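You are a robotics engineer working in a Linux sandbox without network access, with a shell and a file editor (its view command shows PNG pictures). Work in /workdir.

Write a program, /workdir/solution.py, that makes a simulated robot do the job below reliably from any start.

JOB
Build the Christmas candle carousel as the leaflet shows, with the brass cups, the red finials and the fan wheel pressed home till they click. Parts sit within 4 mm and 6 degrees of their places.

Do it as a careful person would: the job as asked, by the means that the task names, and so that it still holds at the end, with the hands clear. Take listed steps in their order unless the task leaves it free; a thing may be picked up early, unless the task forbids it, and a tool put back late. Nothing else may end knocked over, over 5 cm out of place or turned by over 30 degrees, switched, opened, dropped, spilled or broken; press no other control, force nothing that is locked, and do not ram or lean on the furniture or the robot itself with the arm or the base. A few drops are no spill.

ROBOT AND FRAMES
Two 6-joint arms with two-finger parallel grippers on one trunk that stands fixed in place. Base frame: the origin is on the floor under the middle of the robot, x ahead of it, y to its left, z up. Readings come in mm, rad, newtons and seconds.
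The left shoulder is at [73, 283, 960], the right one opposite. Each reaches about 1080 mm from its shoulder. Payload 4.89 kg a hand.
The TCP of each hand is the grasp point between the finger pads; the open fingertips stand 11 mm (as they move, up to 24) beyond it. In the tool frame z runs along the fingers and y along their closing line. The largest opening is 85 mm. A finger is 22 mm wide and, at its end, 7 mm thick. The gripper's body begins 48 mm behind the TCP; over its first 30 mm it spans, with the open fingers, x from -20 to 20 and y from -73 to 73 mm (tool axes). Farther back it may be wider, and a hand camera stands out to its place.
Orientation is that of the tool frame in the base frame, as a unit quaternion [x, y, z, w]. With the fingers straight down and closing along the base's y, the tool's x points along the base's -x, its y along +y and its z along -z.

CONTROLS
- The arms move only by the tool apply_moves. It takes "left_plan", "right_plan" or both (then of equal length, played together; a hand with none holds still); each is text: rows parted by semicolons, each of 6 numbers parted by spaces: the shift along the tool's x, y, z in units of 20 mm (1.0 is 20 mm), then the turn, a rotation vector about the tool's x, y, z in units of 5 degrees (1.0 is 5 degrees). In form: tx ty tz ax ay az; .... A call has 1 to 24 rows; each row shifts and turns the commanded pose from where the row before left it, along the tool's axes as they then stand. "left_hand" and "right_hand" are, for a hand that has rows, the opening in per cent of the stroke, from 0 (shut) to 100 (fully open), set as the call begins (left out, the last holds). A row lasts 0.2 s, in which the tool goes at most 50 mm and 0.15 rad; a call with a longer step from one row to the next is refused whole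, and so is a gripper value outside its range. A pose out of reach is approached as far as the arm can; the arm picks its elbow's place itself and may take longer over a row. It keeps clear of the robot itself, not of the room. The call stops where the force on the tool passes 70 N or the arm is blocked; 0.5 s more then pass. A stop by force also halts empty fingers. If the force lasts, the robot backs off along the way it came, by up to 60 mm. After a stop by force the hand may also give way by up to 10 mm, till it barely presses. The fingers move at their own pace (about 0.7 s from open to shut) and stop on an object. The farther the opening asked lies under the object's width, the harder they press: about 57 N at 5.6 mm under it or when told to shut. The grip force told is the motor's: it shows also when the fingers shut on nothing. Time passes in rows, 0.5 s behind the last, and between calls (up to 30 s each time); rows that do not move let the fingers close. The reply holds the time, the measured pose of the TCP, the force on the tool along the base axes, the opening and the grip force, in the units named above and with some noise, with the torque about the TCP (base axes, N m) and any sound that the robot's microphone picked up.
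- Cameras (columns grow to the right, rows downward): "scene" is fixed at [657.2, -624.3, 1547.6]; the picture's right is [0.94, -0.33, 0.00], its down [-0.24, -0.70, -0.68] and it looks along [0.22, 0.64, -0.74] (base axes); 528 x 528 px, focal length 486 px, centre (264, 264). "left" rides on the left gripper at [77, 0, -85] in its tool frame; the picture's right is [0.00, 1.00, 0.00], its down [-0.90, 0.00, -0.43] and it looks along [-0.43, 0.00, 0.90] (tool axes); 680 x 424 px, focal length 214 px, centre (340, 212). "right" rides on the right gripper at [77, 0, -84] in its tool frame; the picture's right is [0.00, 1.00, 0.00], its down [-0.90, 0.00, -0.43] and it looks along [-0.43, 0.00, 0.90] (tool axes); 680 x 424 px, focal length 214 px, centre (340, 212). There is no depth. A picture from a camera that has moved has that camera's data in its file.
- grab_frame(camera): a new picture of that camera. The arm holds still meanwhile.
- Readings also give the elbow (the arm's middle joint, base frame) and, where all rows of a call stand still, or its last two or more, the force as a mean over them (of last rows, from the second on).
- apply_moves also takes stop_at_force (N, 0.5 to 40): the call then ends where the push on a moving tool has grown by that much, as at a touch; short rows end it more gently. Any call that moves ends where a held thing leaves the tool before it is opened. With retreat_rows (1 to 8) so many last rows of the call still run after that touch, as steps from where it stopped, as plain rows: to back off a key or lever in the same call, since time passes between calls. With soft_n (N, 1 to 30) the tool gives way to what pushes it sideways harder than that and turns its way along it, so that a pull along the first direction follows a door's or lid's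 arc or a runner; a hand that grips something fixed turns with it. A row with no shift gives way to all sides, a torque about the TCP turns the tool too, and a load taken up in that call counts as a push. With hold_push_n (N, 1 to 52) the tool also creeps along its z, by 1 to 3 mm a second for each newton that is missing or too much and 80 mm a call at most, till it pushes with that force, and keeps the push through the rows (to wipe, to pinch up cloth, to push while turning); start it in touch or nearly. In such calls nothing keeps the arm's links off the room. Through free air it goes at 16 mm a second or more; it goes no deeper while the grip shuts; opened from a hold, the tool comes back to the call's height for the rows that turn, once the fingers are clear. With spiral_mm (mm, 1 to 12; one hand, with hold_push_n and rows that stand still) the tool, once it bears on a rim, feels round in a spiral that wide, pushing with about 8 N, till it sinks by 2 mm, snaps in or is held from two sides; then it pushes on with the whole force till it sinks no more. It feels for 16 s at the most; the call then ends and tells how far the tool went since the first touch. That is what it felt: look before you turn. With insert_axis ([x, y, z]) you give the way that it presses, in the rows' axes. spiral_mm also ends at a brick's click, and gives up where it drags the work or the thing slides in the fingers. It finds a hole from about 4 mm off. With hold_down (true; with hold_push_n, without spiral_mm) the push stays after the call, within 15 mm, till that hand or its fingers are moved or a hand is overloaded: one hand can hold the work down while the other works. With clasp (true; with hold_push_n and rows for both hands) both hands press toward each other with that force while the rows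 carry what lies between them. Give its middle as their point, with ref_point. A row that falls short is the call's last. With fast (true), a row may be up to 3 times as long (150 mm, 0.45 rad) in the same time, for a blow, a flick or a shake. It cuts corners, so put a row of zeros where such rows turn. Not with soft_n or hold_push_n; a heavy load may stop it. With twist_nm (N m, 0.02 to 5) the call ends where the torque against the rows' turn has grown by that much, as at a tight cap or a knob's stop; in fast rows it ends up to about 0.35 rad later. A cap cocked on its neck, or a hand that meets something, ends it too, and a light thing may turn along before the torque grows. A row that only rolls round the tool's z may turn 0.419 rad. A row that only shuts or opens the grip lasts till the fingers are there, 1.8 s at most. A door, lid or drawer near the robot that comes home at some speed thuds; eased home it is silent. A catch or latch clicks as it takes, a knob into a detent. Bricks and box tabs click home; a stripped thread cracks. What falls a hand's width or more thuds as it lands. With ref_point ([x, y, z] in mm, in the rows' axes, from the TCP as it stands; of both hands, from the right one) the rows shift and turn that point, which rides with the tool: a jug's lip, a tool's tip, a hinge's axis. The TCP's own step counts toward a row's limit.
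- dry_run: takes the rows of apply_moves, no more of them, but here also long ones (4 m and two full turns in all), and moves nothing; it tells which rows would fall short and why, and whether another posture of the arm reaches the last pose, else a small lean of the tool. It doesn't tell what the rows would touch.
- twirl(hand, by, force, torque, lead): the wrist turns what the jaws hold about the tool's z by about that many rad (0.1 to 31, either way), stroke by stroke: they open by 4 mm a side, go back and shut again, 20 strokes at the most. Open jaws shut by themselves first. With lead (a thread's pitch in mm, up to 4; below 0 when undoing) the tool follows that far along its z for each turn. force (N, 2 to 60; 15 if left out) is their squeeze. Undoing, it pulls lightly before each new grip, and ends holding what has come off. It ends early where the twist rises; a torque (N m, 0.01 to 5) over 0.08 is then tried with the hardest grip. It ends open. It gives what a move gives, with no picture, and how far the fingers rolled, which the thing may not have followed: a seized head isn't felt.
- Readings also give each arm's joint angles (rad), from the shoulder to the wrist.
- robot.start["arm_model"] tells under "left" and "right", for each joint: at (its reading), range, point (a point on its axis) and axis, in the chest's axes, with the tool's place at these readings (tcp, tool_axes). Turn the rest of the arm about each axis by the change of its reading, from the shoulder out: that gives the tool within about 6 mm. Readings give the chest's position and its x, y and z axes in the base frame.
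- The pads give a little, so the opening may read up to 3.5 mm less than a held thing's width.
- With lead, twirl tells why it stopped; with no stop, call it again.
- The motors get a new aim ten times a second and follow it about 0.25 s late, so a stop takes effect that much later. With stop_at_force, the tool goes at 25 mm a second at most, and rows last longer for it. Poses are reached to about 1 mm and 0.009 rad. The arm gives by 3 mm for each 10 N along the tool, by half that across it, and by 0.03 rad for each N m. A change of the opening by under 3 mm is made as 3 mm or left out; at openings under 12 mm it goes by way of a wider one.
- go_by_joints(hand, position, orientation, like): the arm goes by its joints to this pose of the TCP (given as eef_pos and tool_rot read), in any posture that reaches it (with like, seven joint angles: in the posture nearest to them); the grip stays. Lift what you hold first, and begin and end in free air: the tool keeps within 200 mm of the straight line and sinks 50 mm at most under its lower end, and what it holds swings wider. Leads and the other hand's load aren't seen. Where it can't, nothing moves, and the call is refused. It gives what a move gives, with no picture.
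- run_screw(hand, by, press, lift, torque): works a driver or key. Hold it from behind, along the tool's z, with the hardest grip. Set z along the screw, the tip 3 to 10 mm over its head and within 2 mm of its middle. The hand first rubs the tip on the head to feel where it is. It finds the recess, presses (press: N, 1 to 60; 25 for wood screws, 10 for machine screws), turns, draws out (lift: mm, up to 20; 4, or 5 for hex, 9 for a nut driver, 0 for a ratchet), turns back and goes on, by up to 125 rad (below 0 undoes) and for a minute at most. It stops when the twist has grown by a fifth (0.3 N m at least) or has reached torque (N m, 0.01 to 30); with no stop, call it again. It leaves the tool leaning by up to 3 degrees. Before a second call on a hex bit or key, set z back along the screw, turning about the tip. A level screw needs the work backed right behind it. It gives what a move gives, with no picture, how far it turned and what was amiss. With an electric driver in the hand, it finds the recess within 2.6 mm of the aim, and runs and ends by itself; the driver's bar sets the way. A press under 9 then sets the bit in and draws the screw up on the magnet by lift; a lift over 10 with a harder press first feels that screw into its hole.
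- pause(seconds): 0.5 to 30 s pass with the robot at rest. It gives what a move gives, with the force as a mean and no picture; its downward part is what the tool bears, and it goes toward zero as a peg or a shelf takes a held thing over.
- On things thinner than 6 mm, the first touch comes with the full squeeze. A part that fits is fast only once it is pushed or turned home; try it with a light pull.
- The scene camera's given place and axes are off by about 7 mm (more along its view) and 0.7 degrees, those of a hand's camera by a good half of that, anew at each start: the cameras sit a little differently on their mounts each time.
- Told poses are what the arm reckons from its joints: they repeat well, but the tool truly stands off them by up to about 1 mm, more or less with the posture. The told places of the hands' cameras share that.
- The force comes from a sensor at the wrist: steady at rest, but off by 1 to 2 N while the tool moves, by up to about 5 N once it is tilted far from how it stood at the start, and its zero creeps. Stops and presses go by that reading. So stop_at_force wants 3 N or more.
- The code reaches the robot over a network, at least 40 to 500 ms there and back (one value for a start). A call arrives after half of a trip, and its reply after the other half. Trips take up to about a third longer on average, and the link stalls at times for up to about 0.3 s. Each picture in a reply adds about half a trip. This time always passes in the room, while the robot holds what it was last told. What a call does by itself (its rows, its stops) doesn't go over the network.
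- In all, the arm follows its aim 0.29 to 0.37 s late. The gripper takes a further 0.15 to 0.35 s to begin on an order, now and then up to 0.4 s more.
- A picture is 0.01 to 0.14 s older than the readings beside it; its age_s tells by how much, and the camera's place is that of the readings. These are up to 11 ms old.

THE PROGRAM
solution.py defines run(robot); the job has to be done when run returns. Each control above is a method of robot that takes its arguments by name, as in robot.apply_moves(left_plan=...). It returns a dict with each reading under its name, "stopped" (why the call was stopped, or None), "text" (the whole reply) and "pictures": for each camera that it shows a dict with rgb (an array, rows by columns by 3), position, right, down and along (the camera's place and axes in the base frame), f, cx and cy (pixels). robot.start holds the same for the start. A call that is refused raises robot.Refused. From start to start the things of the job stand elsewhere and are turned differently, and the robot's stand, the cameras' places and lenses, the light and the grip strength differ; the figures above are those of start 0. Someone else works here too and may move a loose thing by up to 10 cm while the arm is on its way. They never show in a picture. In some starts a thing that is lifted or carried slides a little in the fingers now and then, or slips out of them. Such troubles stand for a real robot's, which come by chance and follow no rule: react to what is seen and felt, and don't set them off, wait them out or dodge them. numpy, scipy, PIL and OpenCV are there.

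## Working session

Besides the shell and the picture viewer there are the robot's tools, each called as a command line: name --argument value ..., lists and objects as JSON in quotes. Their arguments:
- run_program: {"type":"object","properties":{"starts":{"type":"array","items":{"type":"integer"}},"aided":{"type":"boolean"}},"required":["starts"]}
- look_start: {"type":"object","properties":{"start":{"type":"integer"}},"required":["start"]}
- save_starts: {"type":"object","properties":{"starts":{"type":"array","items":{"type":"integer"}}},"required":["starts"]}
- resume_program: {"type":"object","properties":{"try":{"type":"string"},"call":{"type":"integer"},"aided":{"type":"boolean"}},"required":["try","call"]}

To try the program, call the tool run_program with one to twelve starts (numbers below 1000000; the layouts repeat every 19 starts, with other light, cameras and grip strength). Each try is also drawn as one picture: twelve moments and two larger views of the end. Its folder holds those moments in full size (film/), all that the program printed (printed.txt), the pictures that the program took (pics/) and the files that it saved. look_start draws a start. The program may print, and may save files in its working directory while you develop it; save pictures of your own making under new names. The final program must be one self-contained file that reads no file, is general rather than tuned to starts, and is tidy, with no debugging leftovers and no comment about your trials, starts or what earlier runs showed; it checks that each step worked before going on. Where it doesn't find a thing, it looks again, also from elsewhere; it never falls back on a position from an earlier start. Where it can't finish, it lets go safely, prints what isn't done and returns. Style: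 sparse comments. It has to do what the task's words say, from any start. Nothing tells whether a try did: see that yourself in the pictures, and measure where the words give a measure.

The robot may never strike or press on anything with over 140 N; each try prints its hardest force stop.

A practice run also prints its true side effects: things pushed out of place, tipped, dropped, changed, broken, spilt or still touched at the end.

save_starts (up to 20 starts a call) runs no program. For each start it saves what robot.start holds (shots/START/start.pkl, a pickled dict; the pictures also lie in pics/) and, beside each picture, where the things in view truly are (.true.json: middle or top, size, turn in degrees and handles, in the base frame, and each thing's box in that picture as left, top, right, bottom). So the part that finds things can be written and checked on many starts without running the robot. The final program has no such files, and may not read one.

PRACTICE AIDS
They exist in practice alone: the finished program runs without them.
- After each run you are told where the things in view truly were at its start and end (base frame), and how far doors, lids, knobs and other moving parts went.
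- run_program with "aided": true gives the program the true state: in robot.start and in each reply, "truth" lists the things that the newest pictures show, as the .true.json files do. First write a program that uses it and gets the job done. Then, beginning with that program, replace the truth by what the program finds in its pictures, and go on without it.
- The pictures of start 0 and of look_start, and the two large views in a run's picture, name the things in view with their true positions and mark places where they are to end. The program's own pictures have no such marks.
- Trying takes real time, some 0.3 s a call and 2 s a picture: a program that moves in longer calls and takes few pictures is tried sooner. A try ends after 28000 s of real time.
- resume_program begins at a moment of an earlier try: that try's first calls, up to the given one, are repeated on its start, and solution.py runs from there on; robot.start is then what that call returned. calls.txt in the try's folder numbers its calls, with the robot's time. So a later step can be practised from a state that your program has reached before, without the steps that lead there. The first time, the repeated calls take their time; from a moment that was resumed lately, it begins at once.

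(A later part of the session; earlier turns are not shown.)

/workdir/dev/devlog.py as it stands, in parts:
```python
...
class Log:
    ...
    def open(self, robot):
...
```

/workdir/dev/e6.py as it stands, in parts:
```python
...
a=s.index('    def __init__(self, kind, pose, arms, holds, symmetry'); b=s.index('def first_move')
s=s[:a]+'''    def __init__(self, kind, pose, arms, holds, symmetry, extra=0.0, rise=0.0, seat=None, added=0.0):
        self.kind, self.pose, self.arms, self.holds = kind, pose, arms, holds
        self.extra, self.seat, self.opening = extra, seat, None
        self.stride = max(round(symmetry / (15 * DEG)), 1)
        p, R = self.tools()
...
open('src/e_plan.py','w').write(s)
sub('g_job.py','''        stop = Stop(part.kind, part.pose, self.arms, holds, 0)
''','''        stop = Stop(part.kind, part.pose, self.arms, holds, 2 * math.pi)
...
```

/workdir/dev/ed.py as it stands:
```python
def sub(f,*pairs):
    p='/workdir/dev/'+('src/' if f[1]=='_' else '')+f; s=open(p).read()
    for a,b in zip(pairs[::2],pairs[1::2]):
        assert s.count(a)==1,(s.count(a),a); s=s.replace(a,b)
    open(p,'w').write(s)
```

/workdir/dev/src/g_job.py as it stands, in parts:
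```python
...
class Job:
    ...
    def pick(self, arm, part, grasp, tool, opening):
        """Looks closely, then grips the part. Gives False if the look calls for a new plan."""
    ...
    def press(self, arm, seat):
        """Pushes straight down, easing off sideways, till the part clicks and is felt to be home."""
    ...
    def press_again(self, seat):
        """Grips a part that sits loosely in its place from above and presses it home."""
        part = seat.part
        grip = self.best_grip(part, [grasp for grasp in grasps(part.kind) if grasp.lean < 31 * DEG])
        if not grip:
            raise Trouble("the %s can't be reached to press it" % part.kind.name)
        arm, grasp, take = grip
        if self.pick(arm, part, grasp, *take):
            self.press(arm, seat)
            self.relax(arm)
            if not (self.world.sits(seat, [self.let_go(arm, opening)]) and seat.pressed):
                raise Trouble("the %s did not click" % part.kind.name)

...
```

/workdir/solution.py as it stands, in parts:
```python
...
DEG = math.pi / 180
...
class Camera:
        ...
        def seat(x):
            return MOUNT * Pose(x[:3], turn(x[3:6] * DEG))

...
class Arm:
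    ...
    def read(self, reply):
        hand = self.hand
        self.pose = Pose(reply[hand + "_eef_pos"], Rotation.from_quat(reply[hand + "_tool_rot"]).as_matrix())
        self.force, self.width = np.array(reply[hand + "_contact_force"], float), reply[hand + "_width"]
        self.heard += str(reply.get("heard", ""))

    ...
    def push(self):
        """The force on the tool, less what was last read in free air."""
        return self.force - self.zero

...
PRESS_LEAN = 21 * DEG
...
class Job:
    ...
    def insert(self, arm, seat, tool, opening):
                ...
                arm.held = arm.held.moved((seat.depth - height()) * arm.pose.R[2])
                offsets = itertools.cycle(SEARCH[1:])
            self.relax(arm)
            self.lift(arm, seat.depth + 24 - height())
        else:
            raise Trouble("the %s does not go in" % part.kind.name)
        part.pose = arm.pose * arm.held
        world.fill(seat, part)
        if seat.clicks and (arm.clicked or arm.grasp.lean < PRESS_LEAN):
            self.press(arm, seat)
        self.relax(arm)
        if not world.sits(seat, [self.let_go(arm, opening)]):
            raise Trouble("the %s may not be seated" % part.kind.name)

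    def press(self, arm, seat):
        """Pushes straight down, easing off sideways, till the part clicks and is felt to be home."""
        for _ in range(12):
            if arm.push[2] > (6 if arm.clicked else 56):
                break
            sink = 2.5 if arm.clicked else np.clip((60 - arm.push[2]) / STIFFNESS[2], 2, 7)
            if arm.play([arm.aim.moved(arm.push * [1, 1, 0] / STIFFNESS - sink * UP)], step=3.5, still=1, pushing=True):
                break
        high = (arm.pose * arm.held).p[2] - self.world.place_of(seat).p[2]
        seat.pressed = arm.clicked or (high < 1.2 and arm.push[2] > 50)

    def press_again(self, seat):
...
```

```bash
cd /workdir; sed -n 1060,1540p solution.py
```

```text
        """Makes the height exact if it is nearly that of the table or of a rack's hole."""
        lowest = self.pose.out(self.kind.corners)[:, 2].min()
        inside = any(cv2.pointPolygonTest(np.float32(rack[:4, :2]), self.pose.p[:2], False) > 0 for rack in racks)
        self.racked = self.pose.tilt < 0.1 and lowest < RACK - 4 and (inside or lowest > TABLE + 3)
        floor = RACK - self.kind.peg if self.racked else TABLE
        if abs(floor - lowest) < 4.5 and self.kind is not TURNTABLE:
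            self.pose = self.pose.moved((floor - lowest) * UP)

    def overlaps(self, other):
        """Whether the two take up the same room, rather than only touch."""
        def share(a, b, points):
            return a.kind.contains(a.pose.into(b.pose.out(points))).mean()

        return any(share(a, b, b.kind.sparse) > 0.15 and share(a, b, b.kind.core) > 0.03
                   for a, b in ((self, other), (other, self)))


class Seat:
    """Where a part belongs, in the frame of the base or of the turntable. depth: how far it slides in."""

    def __init__(self, kind, at, depth, symmetry=0, clicks=False):
        self.kind, self.local, self.depth, self.symmetry, self.clicks = kind, Pose(at), depth, symmetry * DEG, clicks
        self.part, self.pressed, self.seen = None, False, False

    @property
    def done(self):
        return self.part is not None and (self.pressed or not self.clicks)


def leaflet_steps():
    return ([Seat(TURNTABLE, 8 * UP, 12, symmetry=60)]
            + [Seat(TREE, p + 20.5 * UP, 8) for p in TREE_HOLES]
            + [Seat(CUP, p + 10 * UP, 10, clicks=True) for p in CUP_HOLES]
            + [Seat(PILLAR, p + 7 * UP, 13) for p in PILLAR_HOLES]
            + [Seat(BAR, 130 * UP, 60, symmetry=180)]
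            + [Seat(FINIAL, p + 144 * UP, 12, clicks=True) for p in PILLAR_HOLES]
            + [Seat(CANDLE, p + 25 * UP, 14) for p in CUP_HOLES]
            + [Seat(FAN, 174.5 * UP, 15.5, symmetry=45, clicks=True), Seat(STAR, 200 * UP, 10, symmetry=180)])


class World:
    def __init__(self):
        self.seats, self.parts, self.racks = leaflet_steps(), [], []
        self.base, self.survey, self.fixed = None, None, np.zeros((0, 3))
        self.stale, self.missed = True, set()

    def loose(self, kind=None):
        return [part for part in self.parts if not part.seat and part is not self.base and kind in (None, part.kind)]

    def lacking(self, kind):
        return STOCK[kind] - sum(part.kind is kind for part in self.parts)

    @property
    def begun(self):
        return any(seat.part for seat in self.seats)

    def ground(self, *without):
        points = [part.skin for part in self.parts if part not in without]
        return Ground(np.vstack(points + [self.fixed, box((450, 1250), (-750, 750), [TABLE])]))

    def in_base(self, seat):
        return self.seats[0].local * seat.local if seat.kind is TREE else seat.local

    def place_of(self, seat):
        return self.base.pose * self.in_base(seat)

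    def set_base(self, pose):
        self.base.pose = Pose([*pose.p[:2], TABLE], spin(pose.yaw))
        for seat in self.seats:
            if seat.part:
                seat.part.pose = self.place_of(seat)

    def turn_seat(self, seat, pose):
        """Notes how a part is turned in its seat."""
        seat.local = Pose(seat.local.p, seat.local.R @ spin((self.place_of(seat).inv() * pose).yaw))
        self.set_base(self.base.pose)

    def fill(self, seat, part):
        seat.part, seat.pressed, seat.seen, part.seat, part.views = part, False, False, seat, []
        self.turn_seat(seat, part.pose)

    def forget(self, part):
        if part.seat:
            part.seat.part = None
        self.parts.remove(part)

    def carousel(self, turning=False):
        """What is built, in the base's frame. Unless asked for, the pieces that turn have no colour and only hide."""
        pieces = list(BASE.pieces)
        for seat in filter(lambda seat: seat.part, self.seats):
            for tone, corners in placed(seat.kind.pieces, self.in_base(seat)):
                turns = seat.kind in (TURNTABLE, TREE, FAN, STAR) and apart(corners.mean(0), (0, 0)) > 3
                pieces.append(("" if turns and not turning else tone, corners))
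        return pieces

    def unhidden(self, views, point, own=None):
        """The views, blind where other parts stand in front of a point."""
        hulls = [hull for part in self.parts if part is not own for hull in part.hulls]
        middles = np.array([corners.mean(0) for corners in hulls])
        masked = []
        for view in views:
            nearer = np.linalg.norm(middles - view.pose.p, axis=1) < norm(point - view.pose.p)
            front = [hulls[k] for k in np.flatnonzero(nearer & (middles[:, 2] > point[2]))]
            masked.append(view.with_blind(view.blind | view.shadow(front)))
        return masked

    def locate_carousel(self, views):
        pose, score = fit(self.carousel(), self.base.pose, views, (6, 6, 0.3, 0.1, 0.1, 4), (7, 4, 2, 2), pivot=20 * UP)
        if score < 0.25:
            raise Trouble("the base is not where it was")
        self.set_base(pose)
        seat = self.seats[0]
        if seat.part:
            trees = sum((placed(TREE.pieces, tree.local) for tree in self.seats if tree.kind is TREE and tree.part), [])
            starts = [seat.part.pose] + ([] if trees else [best_turn(TURNTABLE, seat.part.pose, views)])
            slack = 0.7, 0.7, 0.2, 0.1, 0.1, 15
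            fits = [fit(TURNTABLE.pieces + trees, start, views, slack, (9, 5, 3, 2), pivot=30 * UP) for start in starts]
            self.turn_seat(seat, max(fits, key=lambda entry: entry[1])[0])

    def locate_seat(self, seat, views):
        """The seat's pose, from what is seen right round it."""
        self.locate_carousel(views)
        rim = self.place_of(seat).out(seat.depth * UP)
        pose = self.base.pose
        if seat.kind is not BAR:
            pose, _ = fit(self.carousel(True), pose, views, (2, 2, 0.05, 0.01, 0.01, 0.01), (4, 2, 2), focus=rim)
        return Pose([*(pose * self.in_base(seat)).p[:2], self.place_of(seat).p[2]], self.place_of(seat).R)

    def refit(self, part, views):
        """Brings a loose part's pose in line with new views of it."""
        kind = part.kind
        views = self.unhidden(views + best_views(part.views, part.middle, 3), part.middle, part)
        pose, score = fit(kind.pieces, part.pose, views, resting_slack(part.pose, 4, 8), (7, 4, 2, 2))
        if not part.seen_close and (kind in (CUP, TREE, FINIAL) or score < 0.4):
            better, other = likeliest(kind, list(kind.stances(pose.out(kind.middle))), views)
            if better > score + 0.1 and (between(other.axis, pose.axis) > 8 * DEG or norm(other.p - pose.p) > 3):
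                pose = other
        newest = fit(kind.pieces, pose, views[:1], (1, 1, 0.5, 0.3, 0.3, 1), (2,))[1]
        in_sight = sum(len(points) for _, points, _ in views[0].outlines(kind.pieces, pose))
        if newest < (0.12 if kind is PILLAR else 0.22) * ramp(in_sight, 25, 60):
            raise Trouble("the %s is not where it was" % kind.name)
        part.pose, part.seen_close = pose, True
        part.land(self.racks)

    def sits(self, seat, views):
        """Whether the seat's part is seen to be down in it."""
        kind, place = seat.kind, self.place_of(seat)
        views = self.unhidden(views, place.out(kind.middle), seat.part)
        if kind is FAN:
            place = best_turn(kind, place, views)
        lean = 50 / max(kind.height, kind.radius / 2)
        slack = 0.8, 0.8, 3, lean, lean, 10 * bool(kind.period)
        pose, score = fit(kind.pieces, place, views, slack, (6, 4, 2, 2), pivot=0 * UP)
        high, limit = pose.p[2] - place.p[2], 8 if kind is PILLAR or seat.clicks and not seat.pressed else 4.5
        if score < 0.33 or high > limit or pose.tilt > 6 * DEG:
            return False
        if kind in (FAN, STAR) or (kind is TURNTABLE and not seat.seen):
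            self.turn_seat(seat, pose)
        seat.seen = True
        return True

    def watch(self, view, carried):
        """Notes bare table, and whether any loose part in the view has gone from its place."""
        survey = self.survey
        table = view.tone("table") * (1 - view.blind)
        survey.bare |= survey.table & (view.layer(table, survey.ORIGIN, survey.CELL, survey.SHAPE, TABLE) > 0.9)
        for part in self.loose():
            kind = part.kind
            cores = [(corners + corners.mean(0)) / 2 for tone, corners in kind.pieces if tone == kind.tone]
            body = part.pose.out(np.vstack(cores))
            if part is not carried and norm(part.middle - view.pose.p) < 450 and view.sees(body).mean() > 0.8:
                if view.share("table", body) > 0.6 and view.share(kind.tone, body) < 0.1:
                    self.stale = True

    def take_stock(self, views):
        """Works out from a round of views what is built and where everything else is."""
        self.survey = survey = Survey(views)
        self.racks = survey.racks
        self.parts = [part for part in self.parts if part.seat]
        self.find_base(views)
        hidden = {}
        for seat in filter(lambda seat: seat.part, self.seats):
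            if not self.sits(seat, best_views(views, seat.part.middle, 7)) and not (seat.pressed and seat.seen):
                if seat.seen:
                    hidden[seat] = seat.part
                self.forget(seat.part)
        wanted = filter(self.lacking, STOCK)
        found = [(score, Part(kind, pose, views)) for kind in wanted for score, pose in survey.find(kind)]
        for score, part in sorted(found, key=lambda entry: -entry[0]):
            spare = self.lacking(part.kind) - (score < 0.52) * sum(seat.kind is part.kind for seat in hidden)
            likely = score > (0.31 if part.kind in self.missed else 0.4)
            if likely and spare > 0 and not any(map(part.overlaps, self.parts)):
                part.land(self.racks)
                self.parts.append(part)
                self.adopt(part)
        # A part that was seen in its seat before and turns up nowhere else is only hard to see.
        for seat, part in hidden.items():
            if not seat.part and self.lacking(seat.kind):
                seat.part = part
                self.parts.append(part)
        self.note_fixtures()
        self.stale = False

    def note_fixtures(self):
        """The racks and the leaflet. The fan wheel's blades pass for a rack, and the turntable hides its own."""
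        fans, stands = self.loose(FAN), [part.pose.p[:2] for part in self.loose(TURNTABLE) if part.racked]
        self.racks = [rack for rack in self.racks if all(apart(rack.mean(0), fan.middle) > 80 for fan in fans)]
        self.racks += [slab(circle(50, 16) + stand, TABLE, RACK) for stand in stands]
        racks = skin(self.racks, 3.0) if self.racks else np.zeros((0, 3))
        self.fixed = np.r_[racks, self.survey.leaflet(np.vstack([racks] + [part.skin for part in self.parts]))]

    def find_base(self, views):
        found = [self.search_carousel(views)] if self.parts else self.survey.find(BASE)
        score, pose = max(found, key=lambda entry: entry[0], default=(0, None))
        if score < 0.3:
            raise Trouble("the base is not found")
        if self.base:
            pose = Pose(pose.p, spin(self.base.pose.yaw + wrap(pose.yaw - self.base.pose.yaw, math.pi)))
        self.base = Part(BASE, pose)
        self.parts.append(self.base)
        self.set_base(pose)
        self.locate_carousel(best_views(views, pose.p, 7))

    def search_carousel(self, views):
        """Finds the base with parts on it, as (score, pose)."""
        views = best_views(views, self.base.pose.p, 7)
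        dark = self.survey.layer("dark", RACK)
        cover = cv2.filter2D(dark, -1, np.float32(disc(35))) * self.survey.area
        centre = self.survey.points(np.unravel_index(cover.argmax(), cover.shape))[0]
        starts = [self.base.pose] + [Pose(centre, self.base.pose.R @ spin(a * DEG)) for a in range(-48, 49, 8)]
        pieces, slack = self.carousel(), (15, 15, 0.3, 0.1, 0.1, 6)
        fits = [fit(pieces, start, views, slack, (14, 8, 4, 2), pivot=20 * UP) for start in starts]
        return max(fits, key=lambda entry: entry[1])[::-1]

    def adopt(self, part):
        """Takes a part that turns up in an empty seat as placed."""
        for seat in self.seats:
            offset = self.place_of(seat).into(part.pose.p)
            if seat.kind is part.kind and not seat.part and apart(offset, (0, 0)) < 3 and part.pose.tilt < 5 * DEG:
                if -4 < offset[2] < (7 if seat.clicks else 2.5) and (seat.kind is not TREE or self.seats[0].part):
                    self.fill(seat, part)

    def room(self, without, keep_out):
        """For each cell of the table, how far it is to the nearest thing or edge."""
        survey = self.survey
        free = survey.bare.copy()
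        for points in [self.fixed, keep_out] + [part.skin for part in self.parts if part is not without]:
            free[survey.cells(points)] = 0
        return cv2.distanceTransform(free, cv2.DIST_L2, 5) * survey.CELL

    def free_spots(self, part, radius, keep_out):
        """Spots well apart on the bare table, near ones first, each with a cost for being far or cramped."""
        room = self.room(part, keep_out)
        cells = np.argwhere(room > radius + 14)
        points = self.survey.points(cells)
        costs = np.linalg.norm(points - part.middle, axis=1) / 600 + ramp(radius - room[tuple(cells.T)], -40, -14)
        costs += ramp(points[:, 0], 800, 1000) + ramp(abs(points[:, 1]), 250, 650)
        spots = []
        while len(spots) < 18 and len(points):
            best = costs.argmin()
            spots.append((points[best], costs[best]))
            far = np.linalg.norm(points - points[best], axis=1) > 75
            points, costs = points[far], costs[far]
        return spots


# ---------------------------------------------------------------- the job

# x, y, heading and tilt of the left hand as it looks over the table; the right hand mirrors them.
LOOKOUTS = [(620, 480, 0, 0), (790, 480, 0, -20), (860, 450, 0, 12), (850, 200, -12, 12), (740, 170, -20, -20),
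            (620, 180, -15, 5), (680, 300, -25, 35)]
SEARCH = [(0, 0), (0, 0), (2, 0), (-2, 0), (1, 1.7), (-1, -1.7), (1, -1.7), (-1, 1.7), (4, 0), (-4, 0), (6, 0), (-6, 0)]
STIFFNESS = np.array([5.0, 5.0, 2.2])
PRESS_LEAN = 21 * DEG
MEETING = np.array([600.0, 0, 1060])
SETBACKS = (Trouble, ArithmeticError, LookupError, ValueError, cv2.error)


class Job:
    def __init__(self, robot):
        self.arms, self.world = [Arm(robot, hand) for hand in HANDS], World()
        self.random, self.rounds, self.site = np.random.default_rng(0), 0, None
        self.keep_out, self.target, self.mishaps = np.zeros((0, 3)), None, 0

    def other(self, arm):
        return self.arms[1 - self.arms.index(arm)]

    # ------------------------------------------------------------ moving

    def move(self, arm, poses, **options):
        why = arm.play(poses, **options)
        self.check_hold(arm)
        if why:
            raise Trouble(why)

    def check_hold(self, arm):
        part = arm.part
        if part and arm.width < 2.5:
            arm.part = None
            self.world.forget(part)
            raise Trouble("the %s slipped out" % part.kind.name)
        if part and abs(arm.width - arm.gripped) > 2:
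            arm.gripped = arm.width
            raise Trouble("the %s has shifted in the fingers" % part.kind.name)

    def travel(self, arm, goal, opening=None, lowest=TABLE):
        """Up, across at the least height that is clear, and down to the goal."""
        ground = self.world.ground(arm.part)
        points = hand_points(85) + hand_points(0)[:1] + ([arm.held.out(arm.part.kind.sparse)] if arm.part else [])
        points, height = np.float32(np.vstack(points)), max(arm.pose.p[2], goal.p[2])
        for _ in range(5):
            path = arm.sweep(arm.pose, goal, height)
            p, R = np.array([pose.p for pose in path]), np.array([pose.R for pose in path])
            swept = spread(p, R, points)
            gap = min(ground.gaps(swept, 3)[0].min(), swept[..., 2].min() - lowest,
                      ground.gaps(Posture(arm, p, R).joints, 4)[0].min() - 55)
            if gap > 17:
                break
            height += 19 - gap
        if height > arm.pose.p[2] + 2:
            self.move(arm, arm.column(arm.pose, arm.pose.p[2], height))
        down = arm.column(goal, height, goal.p[2])
        self.move(arm, path[1:] + path[-1:] * bool(down) + down, still=2, opening=opening)
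        arm.zero = arm.force

    def make_way(self, arm, lowest=TABLE):
        """Parks the other arm beside the table."""
        other = self.other(arm)
        park = Pose([470, 560 * other.side, 1060], aimed(0, 0))
        if norm(other.pose.p - park.p) > 30:
            self.travel(other, park, lowest=lowest)

    def feel(self, arm, goal, force, step=2.5):
        """Moves toward the goal till something is touched. Gives whether it was."""
        touched = arm.play([goal], step=step, still=1, stop_at_force=force)
        self.check_hold(arm)
        return bool(touched)

    def touch_down(self, arm, near, goal, force, step=2.5):
        """Lines up at a near pose, then goes on slowly toward the goal, till something is touched."""
        arm.zero, arm.heard = arm.force, ""
        for _ in range(4):
            if self.feel(arm, near, force, step=5):
                return
            if apart(arm.pose.p, near.p) < 0.55:
                break
        self.feel(arm, goal, force, step)

    def relax(self, arm):
        """Takes the push off the tool."""
        for _ in range(4):
            if norm(arm.push) > 3:
                arm.play([arm.aim.moved(arm.push / STIFFNESS)], step=5, pushing=True)

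    def lift(self, arm, rise):
        """Raises the held part, unless its weight shows that it is fast in the carousel."""
        start = arm.pose
        self.move(arm, arm.column(start, start.p[2], start.p[2] + min(rise, 25)), step=9, still=1)
        if arm.push[2] < -3.4:
            self.move(arm, [start], step=4, still=1)
            arm.part.pose = arm.pose * arm.held
            self.let_go(arm, arm.grasp.width + 9)
            raise Trouble("the part is held fast")
        if rise > 27:
            self.move(arm, arm.column(arm.pose, arm.pose.p[2], start.p[2] + rise), step=12, still=1)

    def look(self, arm):
        rgb, tool, opening = arm.picture()
        view = View(rgb, arm.camera, tool, opening)
        if arm.part:
            self.watch_hold(arm, view)
            hulls = [corners for _, corners in placed(arm.part.kind.pieces, tool * arm.held)]
            view.blind |= cv2.dilate(view.shadow(hulls), disc(2))
        view.mind(self.world.racks)
        self.world.watch(view, arm.part)
        return view

    def look_round(self):
        """Both hands look over the table, each round from somewhat other places."""
        ground, views = self.world.ground(), []
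        for arm in self.arms:
            self.make_way(arm, lowest=930)
            pictures = []
            for x, y, heading, tilt in LOOKOUTS:
                shift = self.random.uniform(-1, 1, 3) * [25, 50, 0] * (self.rounds > 0)
                pose = Pose(shift + [x, y * arm.side, 1000], aimed(heading * arm.side * DEG, tilt * DEG))
                gap = ground.gaps(arm.in_reach(pose).out(np.vstack(hand_points(85))), 4)[0]
                self.travel(arm, arm.in_reach(pose.moved(max(30 - gap, 0) * UP)), STROKE, lowest=930)
                pictures.append(arm.picture())
            if not self.rounds:
                arm.camera.calibrate([rgb for rgb, _, _ in pictures])
            views += [View(rgb, arm.camera, tool, opening) for rgb, tool, opening in pictures]
        self.rounds += 1
        self.world.take_stock(views)

    # ------------------------------------------------------------ taking and leaving

    def pick(self, arm, part, grasp, tool, opening):
        """Looks closely, then grips the part. Gives False if the look calls for a new plan."""
        planned, grip = part.pose, part.pose.inv() * tool
        over = part.top - tool.out(hand_points(opening)[0])[:, 2].min()
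        self.make_way(arm)
        self.travel(arm, arm.in_reach(tool.moved((over + 25) * UP)), opening)
        views = []
        for height in (min(over + 5, 28), 0):
            views.insert(0, self.look(arm))
            if part.seat:
                self.world.locate_carousel(views)
            else:
                self.world.refit(part, views)
            shifted = norm(part.middle - planned.out(part.kind.middle)) > 4
            if shifted or between(part.pose.axis, planned.axis) > 5 * DEG or self.world.stale:
                return False
            tool = part.pose * grip
            if height:
                self.move(arm, arm.column(tool, arm.pose.p[2] + 22, tool.p[2] + height), step=15, still=1)
        arm.zero, arm.heard = arm.force, ""
        met = arm.play([tool.moved((arm.pose.p[2] - tool.p[2] - 4) * UP), tool], step=5, stop_at_force=6)
        if met or arm.play([], still=2, opening=0) or not -3.5 < arm.width - grasp.width < 2:
            self.move(arm, [], still=2, opening=opening)
            self.distrust(part.kind, grasp)
            raise Trouble("no good grip on the " + part.kind.name)
        held = arm.pose.inv() * part.pose
        centre = grip.out((fingertip(grasp.width) - 8) * UP)
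        error = (held.out(centre) - grip.inv().out(centre)) * [1, 0, 1]
        arm.part, arm.grasp, arm.held, arm.gripped = part, grasp, grip.inv().moved(error), arm.width
        return True

    def watch_hold(self, arm, view):
        """Corrects where the held part sits between the fingers."""
        kind, foot = arm.part.kind, (view.tool * arm.held).p
        if kind is CANDLE:
            return
        others = [hull for part in self.world.parts if part is not arm.part for hull in part.hulls]
        taller = [hull for hull in others if hull[:, 2].max() > foot[2] + 5]
        pads = (fingertip(arm.width) - 8) * UP
        shift, evidence = slide(kind, arm.held, pads, view.with_blind(view.shadow(taller)))
        if evidence > 0.045:
            arm.held = shift * arm.held

    def let_go(self, arm, opening):
        """Opens, rises clear of the part and looks back at it."""
        part, arm.part = arm.part, None
        arm.play([], still=2, opening=opening)
        over = part.top - arm.pose.out(hand_points(opening)[0])[:, 2].min()
        top = arm.pose.p[2] + max(over, 0) + 20
        for _ in range(2):
            if not arm.play(arm.column(arm.pose, arm.pose.p[2], top), step=14, still=1):
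                break
        return self.look(arm)

    def set_down(self, arm, tool, opening):
        part = arm.part
        place = tool * arm.held
        place = Pose(place.p, self.upright(place.R))
        self.travel(arm, arm.in_reach(tool.moved(25 * UP)))
        view = self.look(arm)
        if view.share("table", place.out(part.kind.sparse) * [1, 1, 0] + TABLE * UP) < 0.3:
            self.world.stale = True
        tool = place * arm.held.inv()
        self.touch_down(arm, tool.moved(6 * UP), tool.moved(-20 * UP), 4)
        self.relax(arm)
        pose = arm.pose * arm.held
        part.pose, part.views = pose.moved((TABLE - pose.out(part.kind.corners)[:, 2].min()) * UP), []
        part.seen_close = False
        view = self.let_go(arm, opening)
        self.world.refit(part, [view])
        part.views = [view]

    @staticmethod
    def upright(R):
        return swing(R[:, 2], UP) @ R if between(R[:, 2], UP) < 10 * DEG else R

    def insert(self, arm, seat, tool, opening):
        world, part = self.world, arm.part
        twist = (world.place_of(seat).inv() * tool * arm.held).yaw
        if seat.symmetry:
            twist -= wrap(twist + seat.local.yaw, seat.symmetry)
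        place = world.place_of(seat)

        def over(height, offset=(0, 0)):
```

```bash
cd /workdir; sed -n 1600,1800p solution.py; cat dev/build.py; cat dev/mid.py | head -70
```

```text
    def stand_star(self, part, giver, grasp, take):
        """One hand lifts the fallen star by its collar; the other takes it by its faces and stands it up."""
        if not self.pick(giver, part, grasp, *take):
            return
        self.lift(giver, 25)
        inward = aimed(-giver.side * 90 * DEG, grasp.lean - 45 * DEG)
        offers = [Pose(MEETING, inward @ spin(flip)) for flip in (0, math.pi)]
        self.travel(giver, max(offers, key=lambda tool: (tool * giver.held).axis[2]))
        self.look(giver)
        taker, star = self.other(giver), giver.pose * giver.held
        grips = [Pose((33 + fingertip(6)) * UP, aimed(heading, 0)) for heading in (0, math.pi)]
        grip = min(grips, key=lambda grip: (star * grip).R[0, 0])
        clear = (star * grip).moved(60 * star.axis)
        self.travel(taker, clear, 26)
        if self.feel(taker, star * grip, 6, step=5) or taker.play([], still=2, opening=0) or not 2.5 < taker.width < 8:
            taker.play([], still=2, opening=26)
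            taker.play([clear], step=10)
            raise Trouble("the star was not handed over")
        giver.part, taker.heard = None, ""
        taker.part, taker.grasp, taker.held, taker.gripped = part, Grasp(grip, 6), grip.inv(), taker.width
        giver.play([], still=2, opening=45)
        self.move(giver, [giver.pose.moved(-70 * giver.pose.axis)], step=12)
        part.pose = Pose(star.p)
        self.put_down(taker)

    def put_down(self, arm):
        """Sets the held part on the best free spot that the hand can reach as it holds it."""
        part, index = arm.part, self.arms.index(arm)
        ground, stops = self.world.ground(part), self.relay_stops(part, [Grasp(arm.held.inv(), arm.grasp.width)])
        for stop in stops:
            stop.check(ground)
        stop = min(stops, key=lambda stop: stop.best[index].min(), default=None)
        if not stop or stop.cost[index].min() == np.inf:
            raise Trouble("there is no place for the " + part.kind.name)
        self.make_way(arm)
        self.set_down(arm, *stop.hand(index, 0, stop.cost[index, 0].argmin()))

    # ------------------------------------------------------------ choosing moves

    def best_grip(self, part, holds):
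        """The cheapest way to take a part, as (arm, grasp, (tool, opening)), or None."""
        stop = Stop(part.kind, part.pose, self.arms, holds, 2 * math.pi)
        stop.check(self.world.ground(part))
        costs = stop.cost + np.array([[grasp.cost + 4 * grasp.lean] for grasp in holds]) + self.doubt(stop.cost.shape)
        if costs.min() == np.inf:
            return None
        a, g, k = np.unravel_index(costs.argmin(), costs.shape)
        return self.arms[a], holds[g], stop.hand(a, g, k)

    def doubt(self, shape):
        """Random costs that make for other grasps after a mishap."""
        return self.random.uniform(0, min(0.5 * (self.mishaps - 1), 2), shape) if self.mishaps > 1 else 0

    @staticmethod
    def distrust(kind, failed):
        for grasp in grasps(kind):
            if grasp.width == failed.width:
                grasp.cost += 0.8 * math.exp(-abs(grasp.lean - failed.lean) / 0.25)

    def seat_stops(self, seat):
        kind, holds, stops = seat.kind, grasps(seat.kind), []
        added = np.array([[0.5 * grasp.cost + 6 * (seat.clicks and grasp.lean > PRESS_LEAN)] for grasp in holds])
        for twist in (0, 60 * DEG) if kind is TURNTABLE else [0]:
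            pose = self.world.base.pose * Pose(self.world.in_base(seat).p, spin(twist))
            # A tree right behind the shaft is the hardest to put in.
            extra = 5 * max(pose.R[0] @ unit(hole) - 0.5 for hole in TREE_HOLES) if kind is TURNTABLE else 0
            stops.append(Stop(kind, pose, self.arms, holds, kind.period, extra, seat.depth - 10, seat, added))
        return stops

    def relay_stops(self, part, holds, shunned=()):
        """Places on the table where the part may wait: standing, or lying any way round."""
        kind, stops = part.kind, []
        ways = [(0, heading * DEG, kind.shaky) for heading in (range(0, 180, 30) if kind.flat else [0])]
        if part.fallen:
            side = min(kind.rests, key=lambda tilt: abs(tilt - 95))
            ways += [(side, heading * DEG, 0.5) for heading in range(0, 360, 45)]
        radius = max(kind.radius, kind.height / 2 * (len(ways) > 6))
        for spot, cost in self.world.free_spots(part, radius, np.vstack([self.keep_out, *shunned])):
            for tilt, heading, extra in ways:
                pose = kind.resting(spot, tilt, heading, TABLE + 3 * (kind is FINIAL and not tilt))
                stops.append(Stop(kind, pose, self.arms, holds, kind.period * kind.flat, cost + extra))
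        return stops

    def start_stop(self, part):
        kind, holds = part.kind, grasps(part.kind)
        return Stop(kind, part.pose, self.arms, holds, kind.period, rise=kind.peg * part.racked,
                    added=self.doubt((2, len(holds), 24)))

    def carry(self, part, move):
        arm, grasp, take, stop, leave = move
        if self.pick(arm, part, grasp, *take):
            self.lift(arm, 25)
            if stop.seat:
                self.insert(arm, stop.seat, *leave)
            else:
                self.set_down(arm, *leave)

    def advance(self, kind):
        """One move toward seating a part of this kind."""
        seats = [seat for seat in self.world.seats if seat.kind is kind and not seat.part]
        parts = self.world.loose(kind)
        if not parts:
            self.world.missed.add(kind)
            raise Trouble("no %s is found" % kind.name)
        if kind is STAR and parts[0].fallen and self.put_aside(parts):
            return
        goals, ways = [self.seat_stops(seat) for seat in seats], []
        for part in parts:
            start, ground, relays = self.start_stop(part), self.world.ground(part), None
            ways.append([first_move(start, [], stops, ground) for stops in goals])
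            for k, stops in enumerate(goals):
                if ways[-1][k][0] > 8:
                    relays = relays or self.relay_stops(part, grasps(kind))
                    ways[-1][k] = first_move(start, relays, stops, ground)
        costs = np.minimum([[cost for cost, _ in row] for row in ways], 99)
        i, j = min(zip(*linear_sum_assignment(costs)), key=lambda pair: costs[pair])
        if costs[i, j] == 99:
            i, j = np.unravel_index(costs.argmin(), costs.shape)
        if ways[i][j][1]:
            self.carry(parts[i], ways[i][j][1])
        elif not self.free(parts):
            raise Trouble("the %s can't be reached" % kind.name)

    def put_aside(self, parts, shunned=()):
        """Moves the tallest of the parts that can be moved to a free spot. Gives False if there is none."""
        for part in sorted(parts, key=lambda part: -part.top):
            grip = part.kind is STAR and part.fallen and self.best_grip(part, collar_grasps())
            if grip:
                self.stand_star(part, *grip)
                return True
            stops = self.relay_stops(part, grasps(part.kind), shunned)
            move = stops and first_move(self.start_stop(part), [], stops, self.world.ground(part))[1]
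            if move:
                self.carry(part, move)
                return True
        return False

    def free(self, parts):
        """Moves a thing away that crowds one of the parts."""
        outline = np.vstack([part.pose.out(part.kind.sparse) for part in parts])
        near = cKDTree(outline[:, :2])
        crowd = [other for other in self.world.loose() if other not in parts and not other.racked
                 and near.query(other.pose.out(other.kind.sparse)[:, :2])[0].min() < 45]
        return self.put_aside(crowd, [outline + 40 * level(a) for a in range(6)])

    # ------------------------------------------------------------ the base

    def in_the_way(self, target):
        start = self.world.base.pose.p
        track = np.linspace(start, target, 12)[:, :2]
        parts = []
        for part in self.world.loose():
            gaps = np.linalg.norm(part.pose.out(part.kind.sparse)[:, None, :2] - track, axis=2).min(0) - BASE.radius
            if not part.racked and (gaps.min() < min(14, gaps[0] - 1) or gaps[-1] < min(26, gaps[0] - 1)):
                parts.append(part)
        return parts

    def building_spot(self):
        """Where both arms reach all of the base, with little to clear away."""
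        world, survey = self.world, self.world.survey
        free = survey.table.copy()
        edge = cv2.distanceTransform(free, cv2.DIST_L2, 5) * survey.CELL - BASE.radius
        free[:] = 1
        free[survey.cells(world.fixed)] = 0
        gaps = cv2.distanceTransform(free, cv2.DIST_L2, 5) * survey.CELL - BASE.radius
        start, left, right = world.base.pose.p, self.arms[0].root, self.arms[1].root

        def cost(target):
            track = gaps[survey.cells(np.linspace(start, target, 12))]
            if edge[survey.cells([target])][0] < 8 or track.min() < min(10, track[0] - 2):
                return np.inf
            excess = apart(target + [69, 48, 0], right) - 890, apart(target, left) - 800, 1.5 * (45 - track[-1])
            clearing = sum(0.6 + 0.4 * part.kind.shaky for part in self.in_the_way(target)) * max(self.mishaps - 1, 1)
            return ((np.maximum(excess, 0) / 35) ** 2).sum() + clearing + 3 * (world.begun and target is not start)

        return min([start, *box(range(720, 900, 12), range(-120, 200, 12), [TABLE])], key=cost)

    def bring_base(self):
        """One move toward having the base at its building spot."""
        world = self.world
        if self.target is None:
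            self.target = self.building_spot()
        track = np.linspace(world.base.pose.p, self.target, 12)
        self.keep_out = np.vstack([slab(circle(r, 400), 0) + p for p in track for r in (40, 80, 120)])
        parts = self.in_the_way(self.target)
        if apart(world.base.pose.p, self.target) < 12 or (self.site is not None and self.mishaps > 3):
            self.site = self.target = world.base.pose.p
        elif not parts:
            self.drag_base()
        elif not (self.put_aside(parts) or self.free(parts)):
            raise Trouble("the way for the base can't be cleared")

    def drag_base(self):
        """Presses two fingertips on the base and draws it over the table."""
        world = self.world
        ground, others = world.ground(world.base), world.ground(world.base, *(seat.part for seat in world.seats))
        shift = self.target - world.base.pose.p
        contacts, ways = [(78, angle) for angle in range(-40, 41, 10)] if world.begun else [(25, 0)], []
        for arm, (radius, angle), tilt, flip in itertools.product(self.arms, contacts, range(-35, 36, 5), (0, math.pi)):
            R = aimed(bearing(shift) + angle * DEG, tilt * DEG) @ spin(flip)
            contact = world.base.pose.p + radius * level(bearing(shift) + angle * DEG) + (RACK - TABLE) * UP
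import sys,glob
files=sorted(glob.glob('/workdir/dev/src/*.py')); final='final' in sys.argv
s=''
for f in files:
    if not final and f.endswith('d_arm.py'): s+=open('/workdir/dev/devlog.py').read()
    s+=open(f).read()
L=[a for a in sys.argv if a.startswith('LAY=')]
if L: s=s.replace('    job.run()\n','    lay(job)\n    job.run()\n')+L[0]+'\n'+open('/workdir/dev/lay.py').read()
if final: s=''.join(l for l in s.splitlines(True) if not l.rstrip().endswith('#DEV'))
open('/workdir/solution.py','w').write(s); compile(s,'solution.py','exec'); print(len(s.splitlines()),'lines')
# mid.py START filled x y yaw ttyaw : dev build that begins with a partly built carousel (for resume_program)
import sys,pickle,subprocess,numpy as np
start,filled,x,y,yaw,tt=map(float,sys.argv[1:7])
subprocess.run(['python3','build.py']); S=pickle.load(open('/workdir/shots/%d/start.pkl'%start,'rb'))
extra={'chest position':list(map(float,S['chest position'])),'arm_model':{h:{'point':np.array(S['arm_model'][h]['point']).tolist()} for h in('left','right')}}
s=open('/workdir/solution.py').read()
s=s.replace('    robot = LOG.open(robot)  #DEV\n','''    print(robot.start.get("text","")[:420]); print([(t["centre"],t["tilt"]) for t in robot.start.get("truth",[]) if t["name"]=="finial"])
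    st = {**%r, **robot.start, "pictures": {h: robot.grab_frame(camera=h)["pictures"][h] for h in HANDS}}
    robot = LOG.open(robot); type(robot).start = st
'''%extra)
s=s.replace('    job.run()\n','''    w = job.world; w.base = Part(BASE, Pose([%f, %f, TABLE], spin(%f * DEG))); w.parts = [w.base]; job.site = w.base.pose.p
    for k, seat in enumerate(w.seats[:%d]):
        p = Part(seat.kind, w.place_of(seat) if k else Pose(w.place_of(seat).p, spin(%f * DEG))); w.parts.append(p); w.fill(seat, p); seat.pressed = seat.seen = True
    job.run()
'''%(x,y,yaw,filled,tt))
open('/workdir/solution.py','w').write(s)
```

```bash
cd /workdir/dev; cp ../solution.py final_v2.py; python3 - <<'E'
from ed import sub
sub('src/g_job.py' if False else 'g_job.py', '''        arm, grasp, take = grip
        if self.pick(arm, part, grasp, *take):
            self.press(arm, seat)''','''        arm, grasp, (tool, opening) = grip
        if self.pick(arm, part, grasp, tool, opening):
            self.press(arm, seat)''')
E
cat ed.py; python3 build.py final; diff ../solution.py final_v2.py
cat > lint.py <<'E'
import ast,symtable,builtins,collections,numpy as np
src=open('/workdir/solution.py').read(); tree=ast.parse(src)
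top=symtable.symtable(src,'s','exec')
G={s.get_name() for s in top.get_symbols() if s.is_assigned() or s.is_imported() or s.is_namespace()}
def walk(t,path):
    for s in t.get_symbols():
        n=s.get_name()
        if s.is_global() and s.is_referenced() and n not in G and not hasattr(builtins,n) and not path.endswith('.top'): print('undefined',path,n)
        if path and s.is_local() and s.is_assigned() and not s.is_referenced() and t.get_type()=='function' and n!='_' and not any(n in c.get_identifiers() for c in t.get_children()): print('unused',path,n)
    for c in t.get_children(): walk(c,path+'.'+c.get_name())
walk(top,'')
defs=collections.defaultdict(list); attrs=set()
for c in ast.walk(tree):
    if isinstance(c,ast.Attribute) and isinstance(c.ctx,ast.Store): attrs.add(c.attr)
    if isinstance(c,(ast.ClassDef,ast.Module,ast.FunctionDef)):
        for f in c.body:
            if isinstance(f,ast.Assign) and isinstance(c,ast.ClassDef): attrs|={n.id for t in f.targets for n in ast.walk(t) if isinstance(n,ast.Name)}
            if isinstance(f,ast.FunctionDef):
                m=isinstance(c,ast.ClassDef) and not any(getattr(d,'id','')=='staticmethod' for d in f.decorator_list)
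                defs[c.name if f.name=='__init__' else f.name].append((f.args,m)); attrs.add(f.name)
known=set().union(*map(dir,(np.ndarray,list,dict,set,str)))
print(sorted({n.attr for n in ast.walk(tree) if isinstance(n,ast.Attribute) and n.attr not in attrs|known and ast.unparse(n).split('.')[0] not in('np','cv2','math','itertools','ndimage','functools','copy','contextlib')}))
for n in ast.walk(tree):
    if isinstance(n,ast.Call):
        name=getattr(n.func,'id',getattr(n.func,'attr',None))
        if name in defs and not any(isinstance(a,ast.Starred) for a in n.args) and not ast.unparse(n.func).startswith(('np.','cv2.')):
            def ok(a,m):
                P=[x.arg for x in a.args][m:]; kw=[k.arg for k in n.keywords]
                need=P[:len(P)-len(a.defaults)]
                return (len(n.args)<=len(P) or a.vararg) and all(p in kw for p in need[len(n.args):]) and (a.kwarg or all(k in P[len(n.args):]+[x.arg for x in a.kwonlyargs] for k in kw))
            if not any(ok(*d) for d in defs[name]): print('arity',n.lineno,ast.unparse(n)[:80])
used={getattr(n,'id',getattr(n,'attr',None)) for n in ast.walk(tree) if isinstance(n,(ast.Name,ast.Attribute)) and isinstance(n.ctx,ast.Load)}
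print('never used',[d for d in list(defs)+list(G)+list(attrs) if d not in used])
E
python3 lint.py; cat lg.sh; cat devlog.py | head -60
```

```text
def sub(f,*pairs):
    p='/workdir/dev/'+('src/' if f[1]=='_' else '')+f; s=open(p).read()
    for a,b in zip(pairs[::2],pairs[1::2]):
        assert s.count(a)==1,(s.count(a),a); s=s.replace(a,b)
    open(p,'w').write(s)
1881 lines
1593,1594c1593,1594
<         arm, grasp, (tool, opening) = grip
<         if self.pick(arm, part, grasp, tool, opening):
---
>         arm, grasp, take = grip
>         if self.pick(arm, part, grasp, *take):
unused .lathe count
unused .slide near
unused .slide soft
unused .Survey.stances_near tilts
unused .Posture.__init__ elbow
unused .Ground.gaps index
unused .Ground.gaps heights
unused .first_move least
unused .first_move which
unused .World.locate_carousel slack
unused .World.note_fixtures fans
unused .World.search_carousel centre
unused .World.search_carousel pieces
unused .World.search_carousel slack
unused .Job.watch_hold foot
unused .Job.stand_star inward
unused .Job.relay_stops side
unused .Job.free near
['Refused', 'apply_moves', 'as_matrix', 'as_rotvec', 'equations', 'from_matrix', 'from_quat', 'grab_frame', 'query', 'simplices', 'start', 'uniform', 'x']
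arity 1465 views.insert(0, self.look(arm))
never used ['__mul__', '__mul__', '__init__']
#!/bin/bash
# lg.sh run from to [regex to drop]
awk -v a=$2 -v b=$3 '$1>=a && $1<=b' /workdir/runs/$1/log.txt | grep -vE "${4:-found|carousel}" | sed -E 's/ +/ /g; s/\[ /[/g; s/\. / /g; s/\.\]/]/g' | cut -c1-${W:-150}
import time, pickle, traceback, resource
np.set_printoptions(precision=1, suppress=True, linewidth=200)
class Log:
    NAMES = {'carousel base': 'base', 'fir tree': 'tree', 'candle cup': 'cup'}
    file = None; calls = 0; t = 0; true = []; records = []; job = None
    def open(self, robot):
        self.file = open('log.txt', 'w'); self.moves = open('moves.txt', 'w'); self.pk = open('looks.pkl', 'wb'); log = self
        class Proxy:
            start = robot.start; Refused = robot.Refused
            def apply_moves(s, **k):
                log.calls += 1; r = robot.apply_moves(**k); log.t = r['t']; return r
            def grab_frame(s, **k):
                log.calls += 1; r = robot.grab_frame(**k); log.true = r.get('truth', []); return r
        return Proxy()
    def say(self, *a):
        a = [round(float(v), 2) if isinstance(v, np.floating) else v for v in a]
        print('%d %.0f' % (self.calls, time.process_time()), *a, file=self.file, flush=True)
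        if a[0] == 'TROUBLE' and self.file: print(self.calls, *a)
    def truth(self, name, p):
        T = [t for t in self.true if self.NAMES.get(t['name'], t['name']) == name]
        if not T: return ''
        t = min(T, key=lambda t: apart(t['centre'], p))
        return '| true %s y%d t%d' % (np.array(t['centre']), t['yaw'], t['tilt']) if apart(t['centre'], p) < 45 else ''
    def move(self, arm, r, aim, options):
        if not self.file: return
        print(self.calls, r['t'], arm.hand[0], arm.pose.p, 'e', arm.pose.p - aim.p, '%.1f' % (arm.pose.angle_to(aim) / DEG), 'F', arm.force, 'w', arm.width, r.get('heard', ''), (r['stopped'] or '')[:70], options or '', file=self.moves, flush=True)
        if r.get('heard') and r['heard'] != 'snap': self.say('heard', r['heard'])
    def picture(self, arm, picture, tool):
        w = self.job.world
        pickle.dump(dict(call=self.calls, hand=arm.hand, tool=(tool.p, tool.R), width=arm.width, seat=(arm.camera.seat.p, arm.camera.seat.R), f=picture['f'], cx=picture['cx'], cy=picture['cy'],
                         colour=arm.camera.table_colour, held=arm.part and (arm.part.kind.name, arm.held.p, arm.held.R), racks=w.racks, truth=self.true,
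                         parts=[(q.kind.name, q.pose.p, q.pose.R, q.seat is not None) for q in w.parts if q is not arm.part]), self.pk); self.pk.flush()
    def held(self, arm, tool, pads, shift, evidence):
        k = arm.part.kind; c = (tool * arm.held).out(k.height / 2 * UP)
        self.say('slid' if evidence > 0.045 else 'held', k.name, '%.3f' % evidence, shift.out(pads) - pads, '%.0f' % (rotvec(shift.R)[1] / DEG), 'at', c, self.truth(k.name, c))
    def plan(self, part, move):
        arm, grasp, take, stop, leave = move
        f = lambda t: '%s t%.0f r%.0f s%.0f' % (np.round(t.p), between(t.axis, -UP) / DEG, Posture(arm, t.p, t.R).roll / DEG, Posture(arm, t.p, t.R).span)
        self.say('PLAN', part.kind.name, 't%.0f' % (part.pose.tilt / DEG), arm.hand, 'lean %.0f c%.1f' % (grasp.lean / DEG, grasp.cost), f(take[0]), take[1], '->', 'SEAT' if stop.seat else 'spot t%.0f' % (stop.pose.tilt / DEG), f(leave[0]), leave[1])
LOG = Log()
```

```bash
cd /workdir/dev; python3 build.py; python3 - <<'E'
p='/workdir/solution.py'; s=open(p).read()
a='if seat.clicks and (arm.clicked or arm.grasp.lean < PRESS_LEAN):'
assert s.count(a)==1
s=s.replace(a,'if seat.clicks and arm.clicked:')
a='        arm, grasp, (tool, opening) = grip\n'
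s=s.replace(a,a+'        print("again", part.kind.name, arm.hand, round(grasp.lean / DEG), opening)\n')
a='        seat.pressed = arm.clicked or (high < 1.2 and arm.push[2] > 50)\n'
s=s.replace(a,a+'        print("  press", seat.kind.name, arm.clicked, round(high, 1), round(arm.push[2]))\n')
open(p,'w').write(s)
E
```

```text
1947 lines
```

run_program --starts '[120,123,128]'

```text
start 120: the program ran to its end; ended at 1241 s after 664 calls; force stops 0; side effects: none; picture: runs/031_start120/film.png
truly, at the start (base frame, mm): carousel base middle [930.0, -31.0, 750.0], turned -92.0 degrees; turntable middle [934.0, -327.0, 827.0], turned 87.0 degrees; fir tree middle [678.0, 367.0, 772.0], turned 155.0 degrees; fir tree middle [752.0, 51.0, 772.0], turned 58.0 degrees; fir tree middle [821.0, 415.0, 772.0], turned 135.0 degrees; pillar middle [792.0, 302.0, 821.0], turned -88.0 degrees; pillar middle [794.0, 242.0, 821.0], turned -88.0 degrees; cross bar middle [770.0, 4.0, 747.0], turned -99.0 degrees; candle middle [787.0, -196.0, 778.0], turned -93.0 degrees; candle middle [784.0, -258.0, 778.0], turned -93.0 degrees; candle middle [780.0, -319.0, 778.0], turned -93.0 degrees; candle middle [776.0, -381.0, 778.0], turned -93.0 degrees; star middle [669.0, 167.0, 770.0], turned -63.0 degrees; finial middle [840.0, 484.0, 750.0], turned 30.0 degrees; finial middle [687.0, 94.0, 750.0], turned 133.0 degrees; candle cup middle [875.0, -181.0, 754.0], turned 51.0 degrees
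truly, at the end (base frame, mm): carousel base middle [767.0, 10.0, 750.0], turned -92.0 degrees; turntable middle [767.0, 10.0, 839.0], turned 29.0 degrees; fir tree middle [784.0, -20.0, 800.0], turned -154.0 degrees; fir tree middle [785.0, 40.0, 800.0], turned -52.0 degrees; fir tree middle [732.0, 11.0, 800.0], turned 105.0 degrees; pillar middle [770.0, 90.0, 821.0], turned -121.0 degrees; pillar middle [764.0, -70.0, 821.0], turned -67.0 degrees; cross bar middle [766.0, 10.0, 877.0], turned -92.0 degrees; candle middle [699.0, 61.0, 799.0], turned -115.0 degrees; candle middle [696.0, -36.0, 799.0], turned -78.0 degrees; candle middle [833.0, -40.0, 799.0], turned -94.0 degrees; candle middle [837.0, 56.0, 799.0], turned -91.0 degrees; star middle [766.0, 10.0, 970.0], turned -92.0 degrees; finial middle [770.0, 90.0, 898.0], turned -170.0 degrees; finial middle [764.0, -70.0, 898.0], turned -22.0 degrees; candle cup middle [696.0, -35.0, 765.0], turned 73.0 degrees
again cup right 0 39
  press cup True -1.6 39
again cup right 0 39
  press cup True -1.5 36
again cup left 0 39
  press cup True -1.2 26
again cup left 0 39
  press cup True -1.8 45
again finial right 0 38
  press finial True -1.2 23
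again finial left 0 38
  press finial True -1.2 11
again fan wheel left 0 50
  press fan wheel True -1.2 11
The carousel is built.
784 MB

start 123: the program ran to its end; ended at 1254 s after 702 calls; force stops 0; side effects: none; picture: runs/031_start123/film.png
truly, at the start (base frame, mm): carousel base middle [877.0, 61.0, 750.0], turned -112.0 degrees; turntable middle [881.0, -291.0, 831.0], turned 161.0 degrees; fir tree middle [790.0, 443.0, 772.0], turned 112.0 degrees; fir tree middle [643.0, 364.0, 772.0], turned 64.0 degrees; fir tree middle [619.0, 200.0, 772.0], turned -123.0 degrees; pillar middle [743.0, 375.0, 821.0], turned -90.0 degrees; pillar middle [743.0, 315.0, 821.0], turned -90.0 degrees; cross bar middle [693.0, 53.0, 747.0], turned -84.0 degrees; candle middle [759.0, -157.0, 778.0], turned -90.0 degrees; candle middle [759.0, -219.0, 778.0], turned -90.0 degrees; candle middle [759.0, -281.0, 778.0], turned -90.0 degrees; candle middle [759.0, -343.0, 778.0], turned -90.0 degrees; star middle [859.0, 489.0, 770.0], turned 149.0 degrees; finial middle [635.0, -40.0, 750.0], turned -136.0 degrees; finial middle [874.0, -396.0, 750.0], turned -161.0 degrees; candle cup middle [819.0, -166.0, 754.0], turned 90.0 degrees
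truly, at the end (base frame, mm): carousel base middle [714.0, 86.0, 750.0], turned -111.0 degrees; turntable middle [714.0, 85.0, 839.0], turned -111.0 degrees; fir tree middle [741.0, 107.0, 800.0], turned -33.0 degrees; fir tree middle [681.0, 98.0, 800.0], turned 39.0 degrees; fir tree middle [719.0, 51.0, 800.0], turned -89.0 degrees; pillar middle [684.0, 11.0, 821.0], turned -144.0 degrees; pillar middle [743.0, 160.0, 821.0], turned -37.0 degrees; cross bar middle [714.0, 85.0, 877.0], turned 68.0 degrees; candle middle [796.0, 105.0, 799.0], turned -87.0 degrees; candle middle [761.0, 16.0, 799.0], turned -125.0 degrees; candle middle [632.0, 66.0, 799.0], turned -96.0 degrees; candle middle [667.0, 155.0, 799.0], turned -109.0 degrees; star middle [714.0, 85.0, 970.0], turned -111.0 degrees; finial middle [743.0, 160.0, 898.0], turned 20.0 degrees; finial middle [684.0, 11.0, 898.0], turned -44.0 degrees; candle cup middle [632.0, 66.0, 765.0], turned 109.0 degrees
92 TROUBLE the seat of the tree is out of reach
178 TROUBLE the tree slipped out
again cup right 0 39
  press cup True -1.5 28
again cup left 0 39
  press cup True -1.7 38
again cup right 0 39
  press cup True -1.2 22
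again cup left 0 39
  press cup True -1.5 43
again finial left 0 38
  press finial True -1.3 11
again finial right 0 38
  press finial True -1.5 24
  press fan wheel True 1.8 8
The carousel is built.
809 MB

start 128: the program ran to its end; ended at 1078 s after 612 calls; force stops 0; side effects: none; picture: runs/031_start128/film.png
truly, at the start (base frame, mm): carousel base middle [843.0, 36.0, 750.0], turned 84.0 degrees; turntable middle [898.0, -265.0, 837.0], turned -93.0 degrees; fir tree middle [622.0, 84.0, 772.0], turned 163.0 degrees; fir tree middle [694.0, 122.0, 772.0], turned -5.0 degrees; fir tree middle [620.0, 335.0, 772.0], turned -15.0 degrees; pillar middle [745.0, 360.0, 821.0], turned -86.0 degrees; pillar middle [750.0, 300.0, 821.0], turned -86.0 degrees; cross bar middle [694.0, -5.0, 747.0], turned -87.0 degrees; candle middle [791.0, -209.0, 778.0], turned -87.0 degrees; candle middle [795.0, -271.0, 778.0], turned -87.0 degrees; candle middle [798.0, -332.0, 778.0], turned -87.0 degrees; candle middle [801.0, -394.0, 778.0], turned -87.0 degrees; star middle [630.0, 280.0, 770.0], turned -88.0 degrees; finial middle [682.0, 169.0, 750.0], turned 98.0 degrees; finial middle [666.0, -253.0, 750.0], turned -82.0 degrees; candle cup middle [895.0, -363.0, 754.0], turned 119.0 degrees
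truly, at the end (base frame, mm): carousel base middle [713.0, -23.0, 750.0], turned 84.0 degrees; turntable middle [713.0, -24.0, 839.0], turned -97.0 degrees; fir tree middle [727.0, -56.0, 800.0], turned -134.0 degrees; fir tree middle [678.0, -20.0, 800.0], turned -1.0 degrees; fir tree middle [733.0, 5.0, 800.0], turned -111.0 degrees; pillar middle [721.0, 57.0, 821.0], turned -116.0 degrees; pillar middle [705.0, -103.0, 821.0], turned -66.0 degrees; cross bar middle [713.0, -23.0, 877.0], turned -96.0 degrees; candle middle [776.0, -78.0, 799.0], turned -97.0 degrees; candle middle [786.0, 17.0, 799.0], turned -88.0 degrees; candle middle [649.0, 32.0, 799.0], turned -99.0 degrees; candle middle [639.0, -64.0, 799.0], turned -68.0 degrees; star middle [713.0, -24.0, 970.0], turned -96.0 degrees; finial middle [721.0, 57.0, 898.0], turned 68.0 degrees; finial middle [705.0, -103.0, 898.0], turned -173.0 degrees; candle cup middle [649.0, 32.0, 765.0], turned 101.0 degrees
again cup left 0 39
  press cup True -1.4 43
again cup right 0 39
  press cup True -1.5 27
again cup left 0 39
  press cup True -1.5 24
again cup right 0 39
  press cup True -1.8 38
again finial right 0 38
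  press finial True -1.4 12
again finial right 0 38
  press finial True -1.6 21
again fan wheel right 0 50
  press fan wheel True -1.2 23
The carousel is built.
761 MB
```

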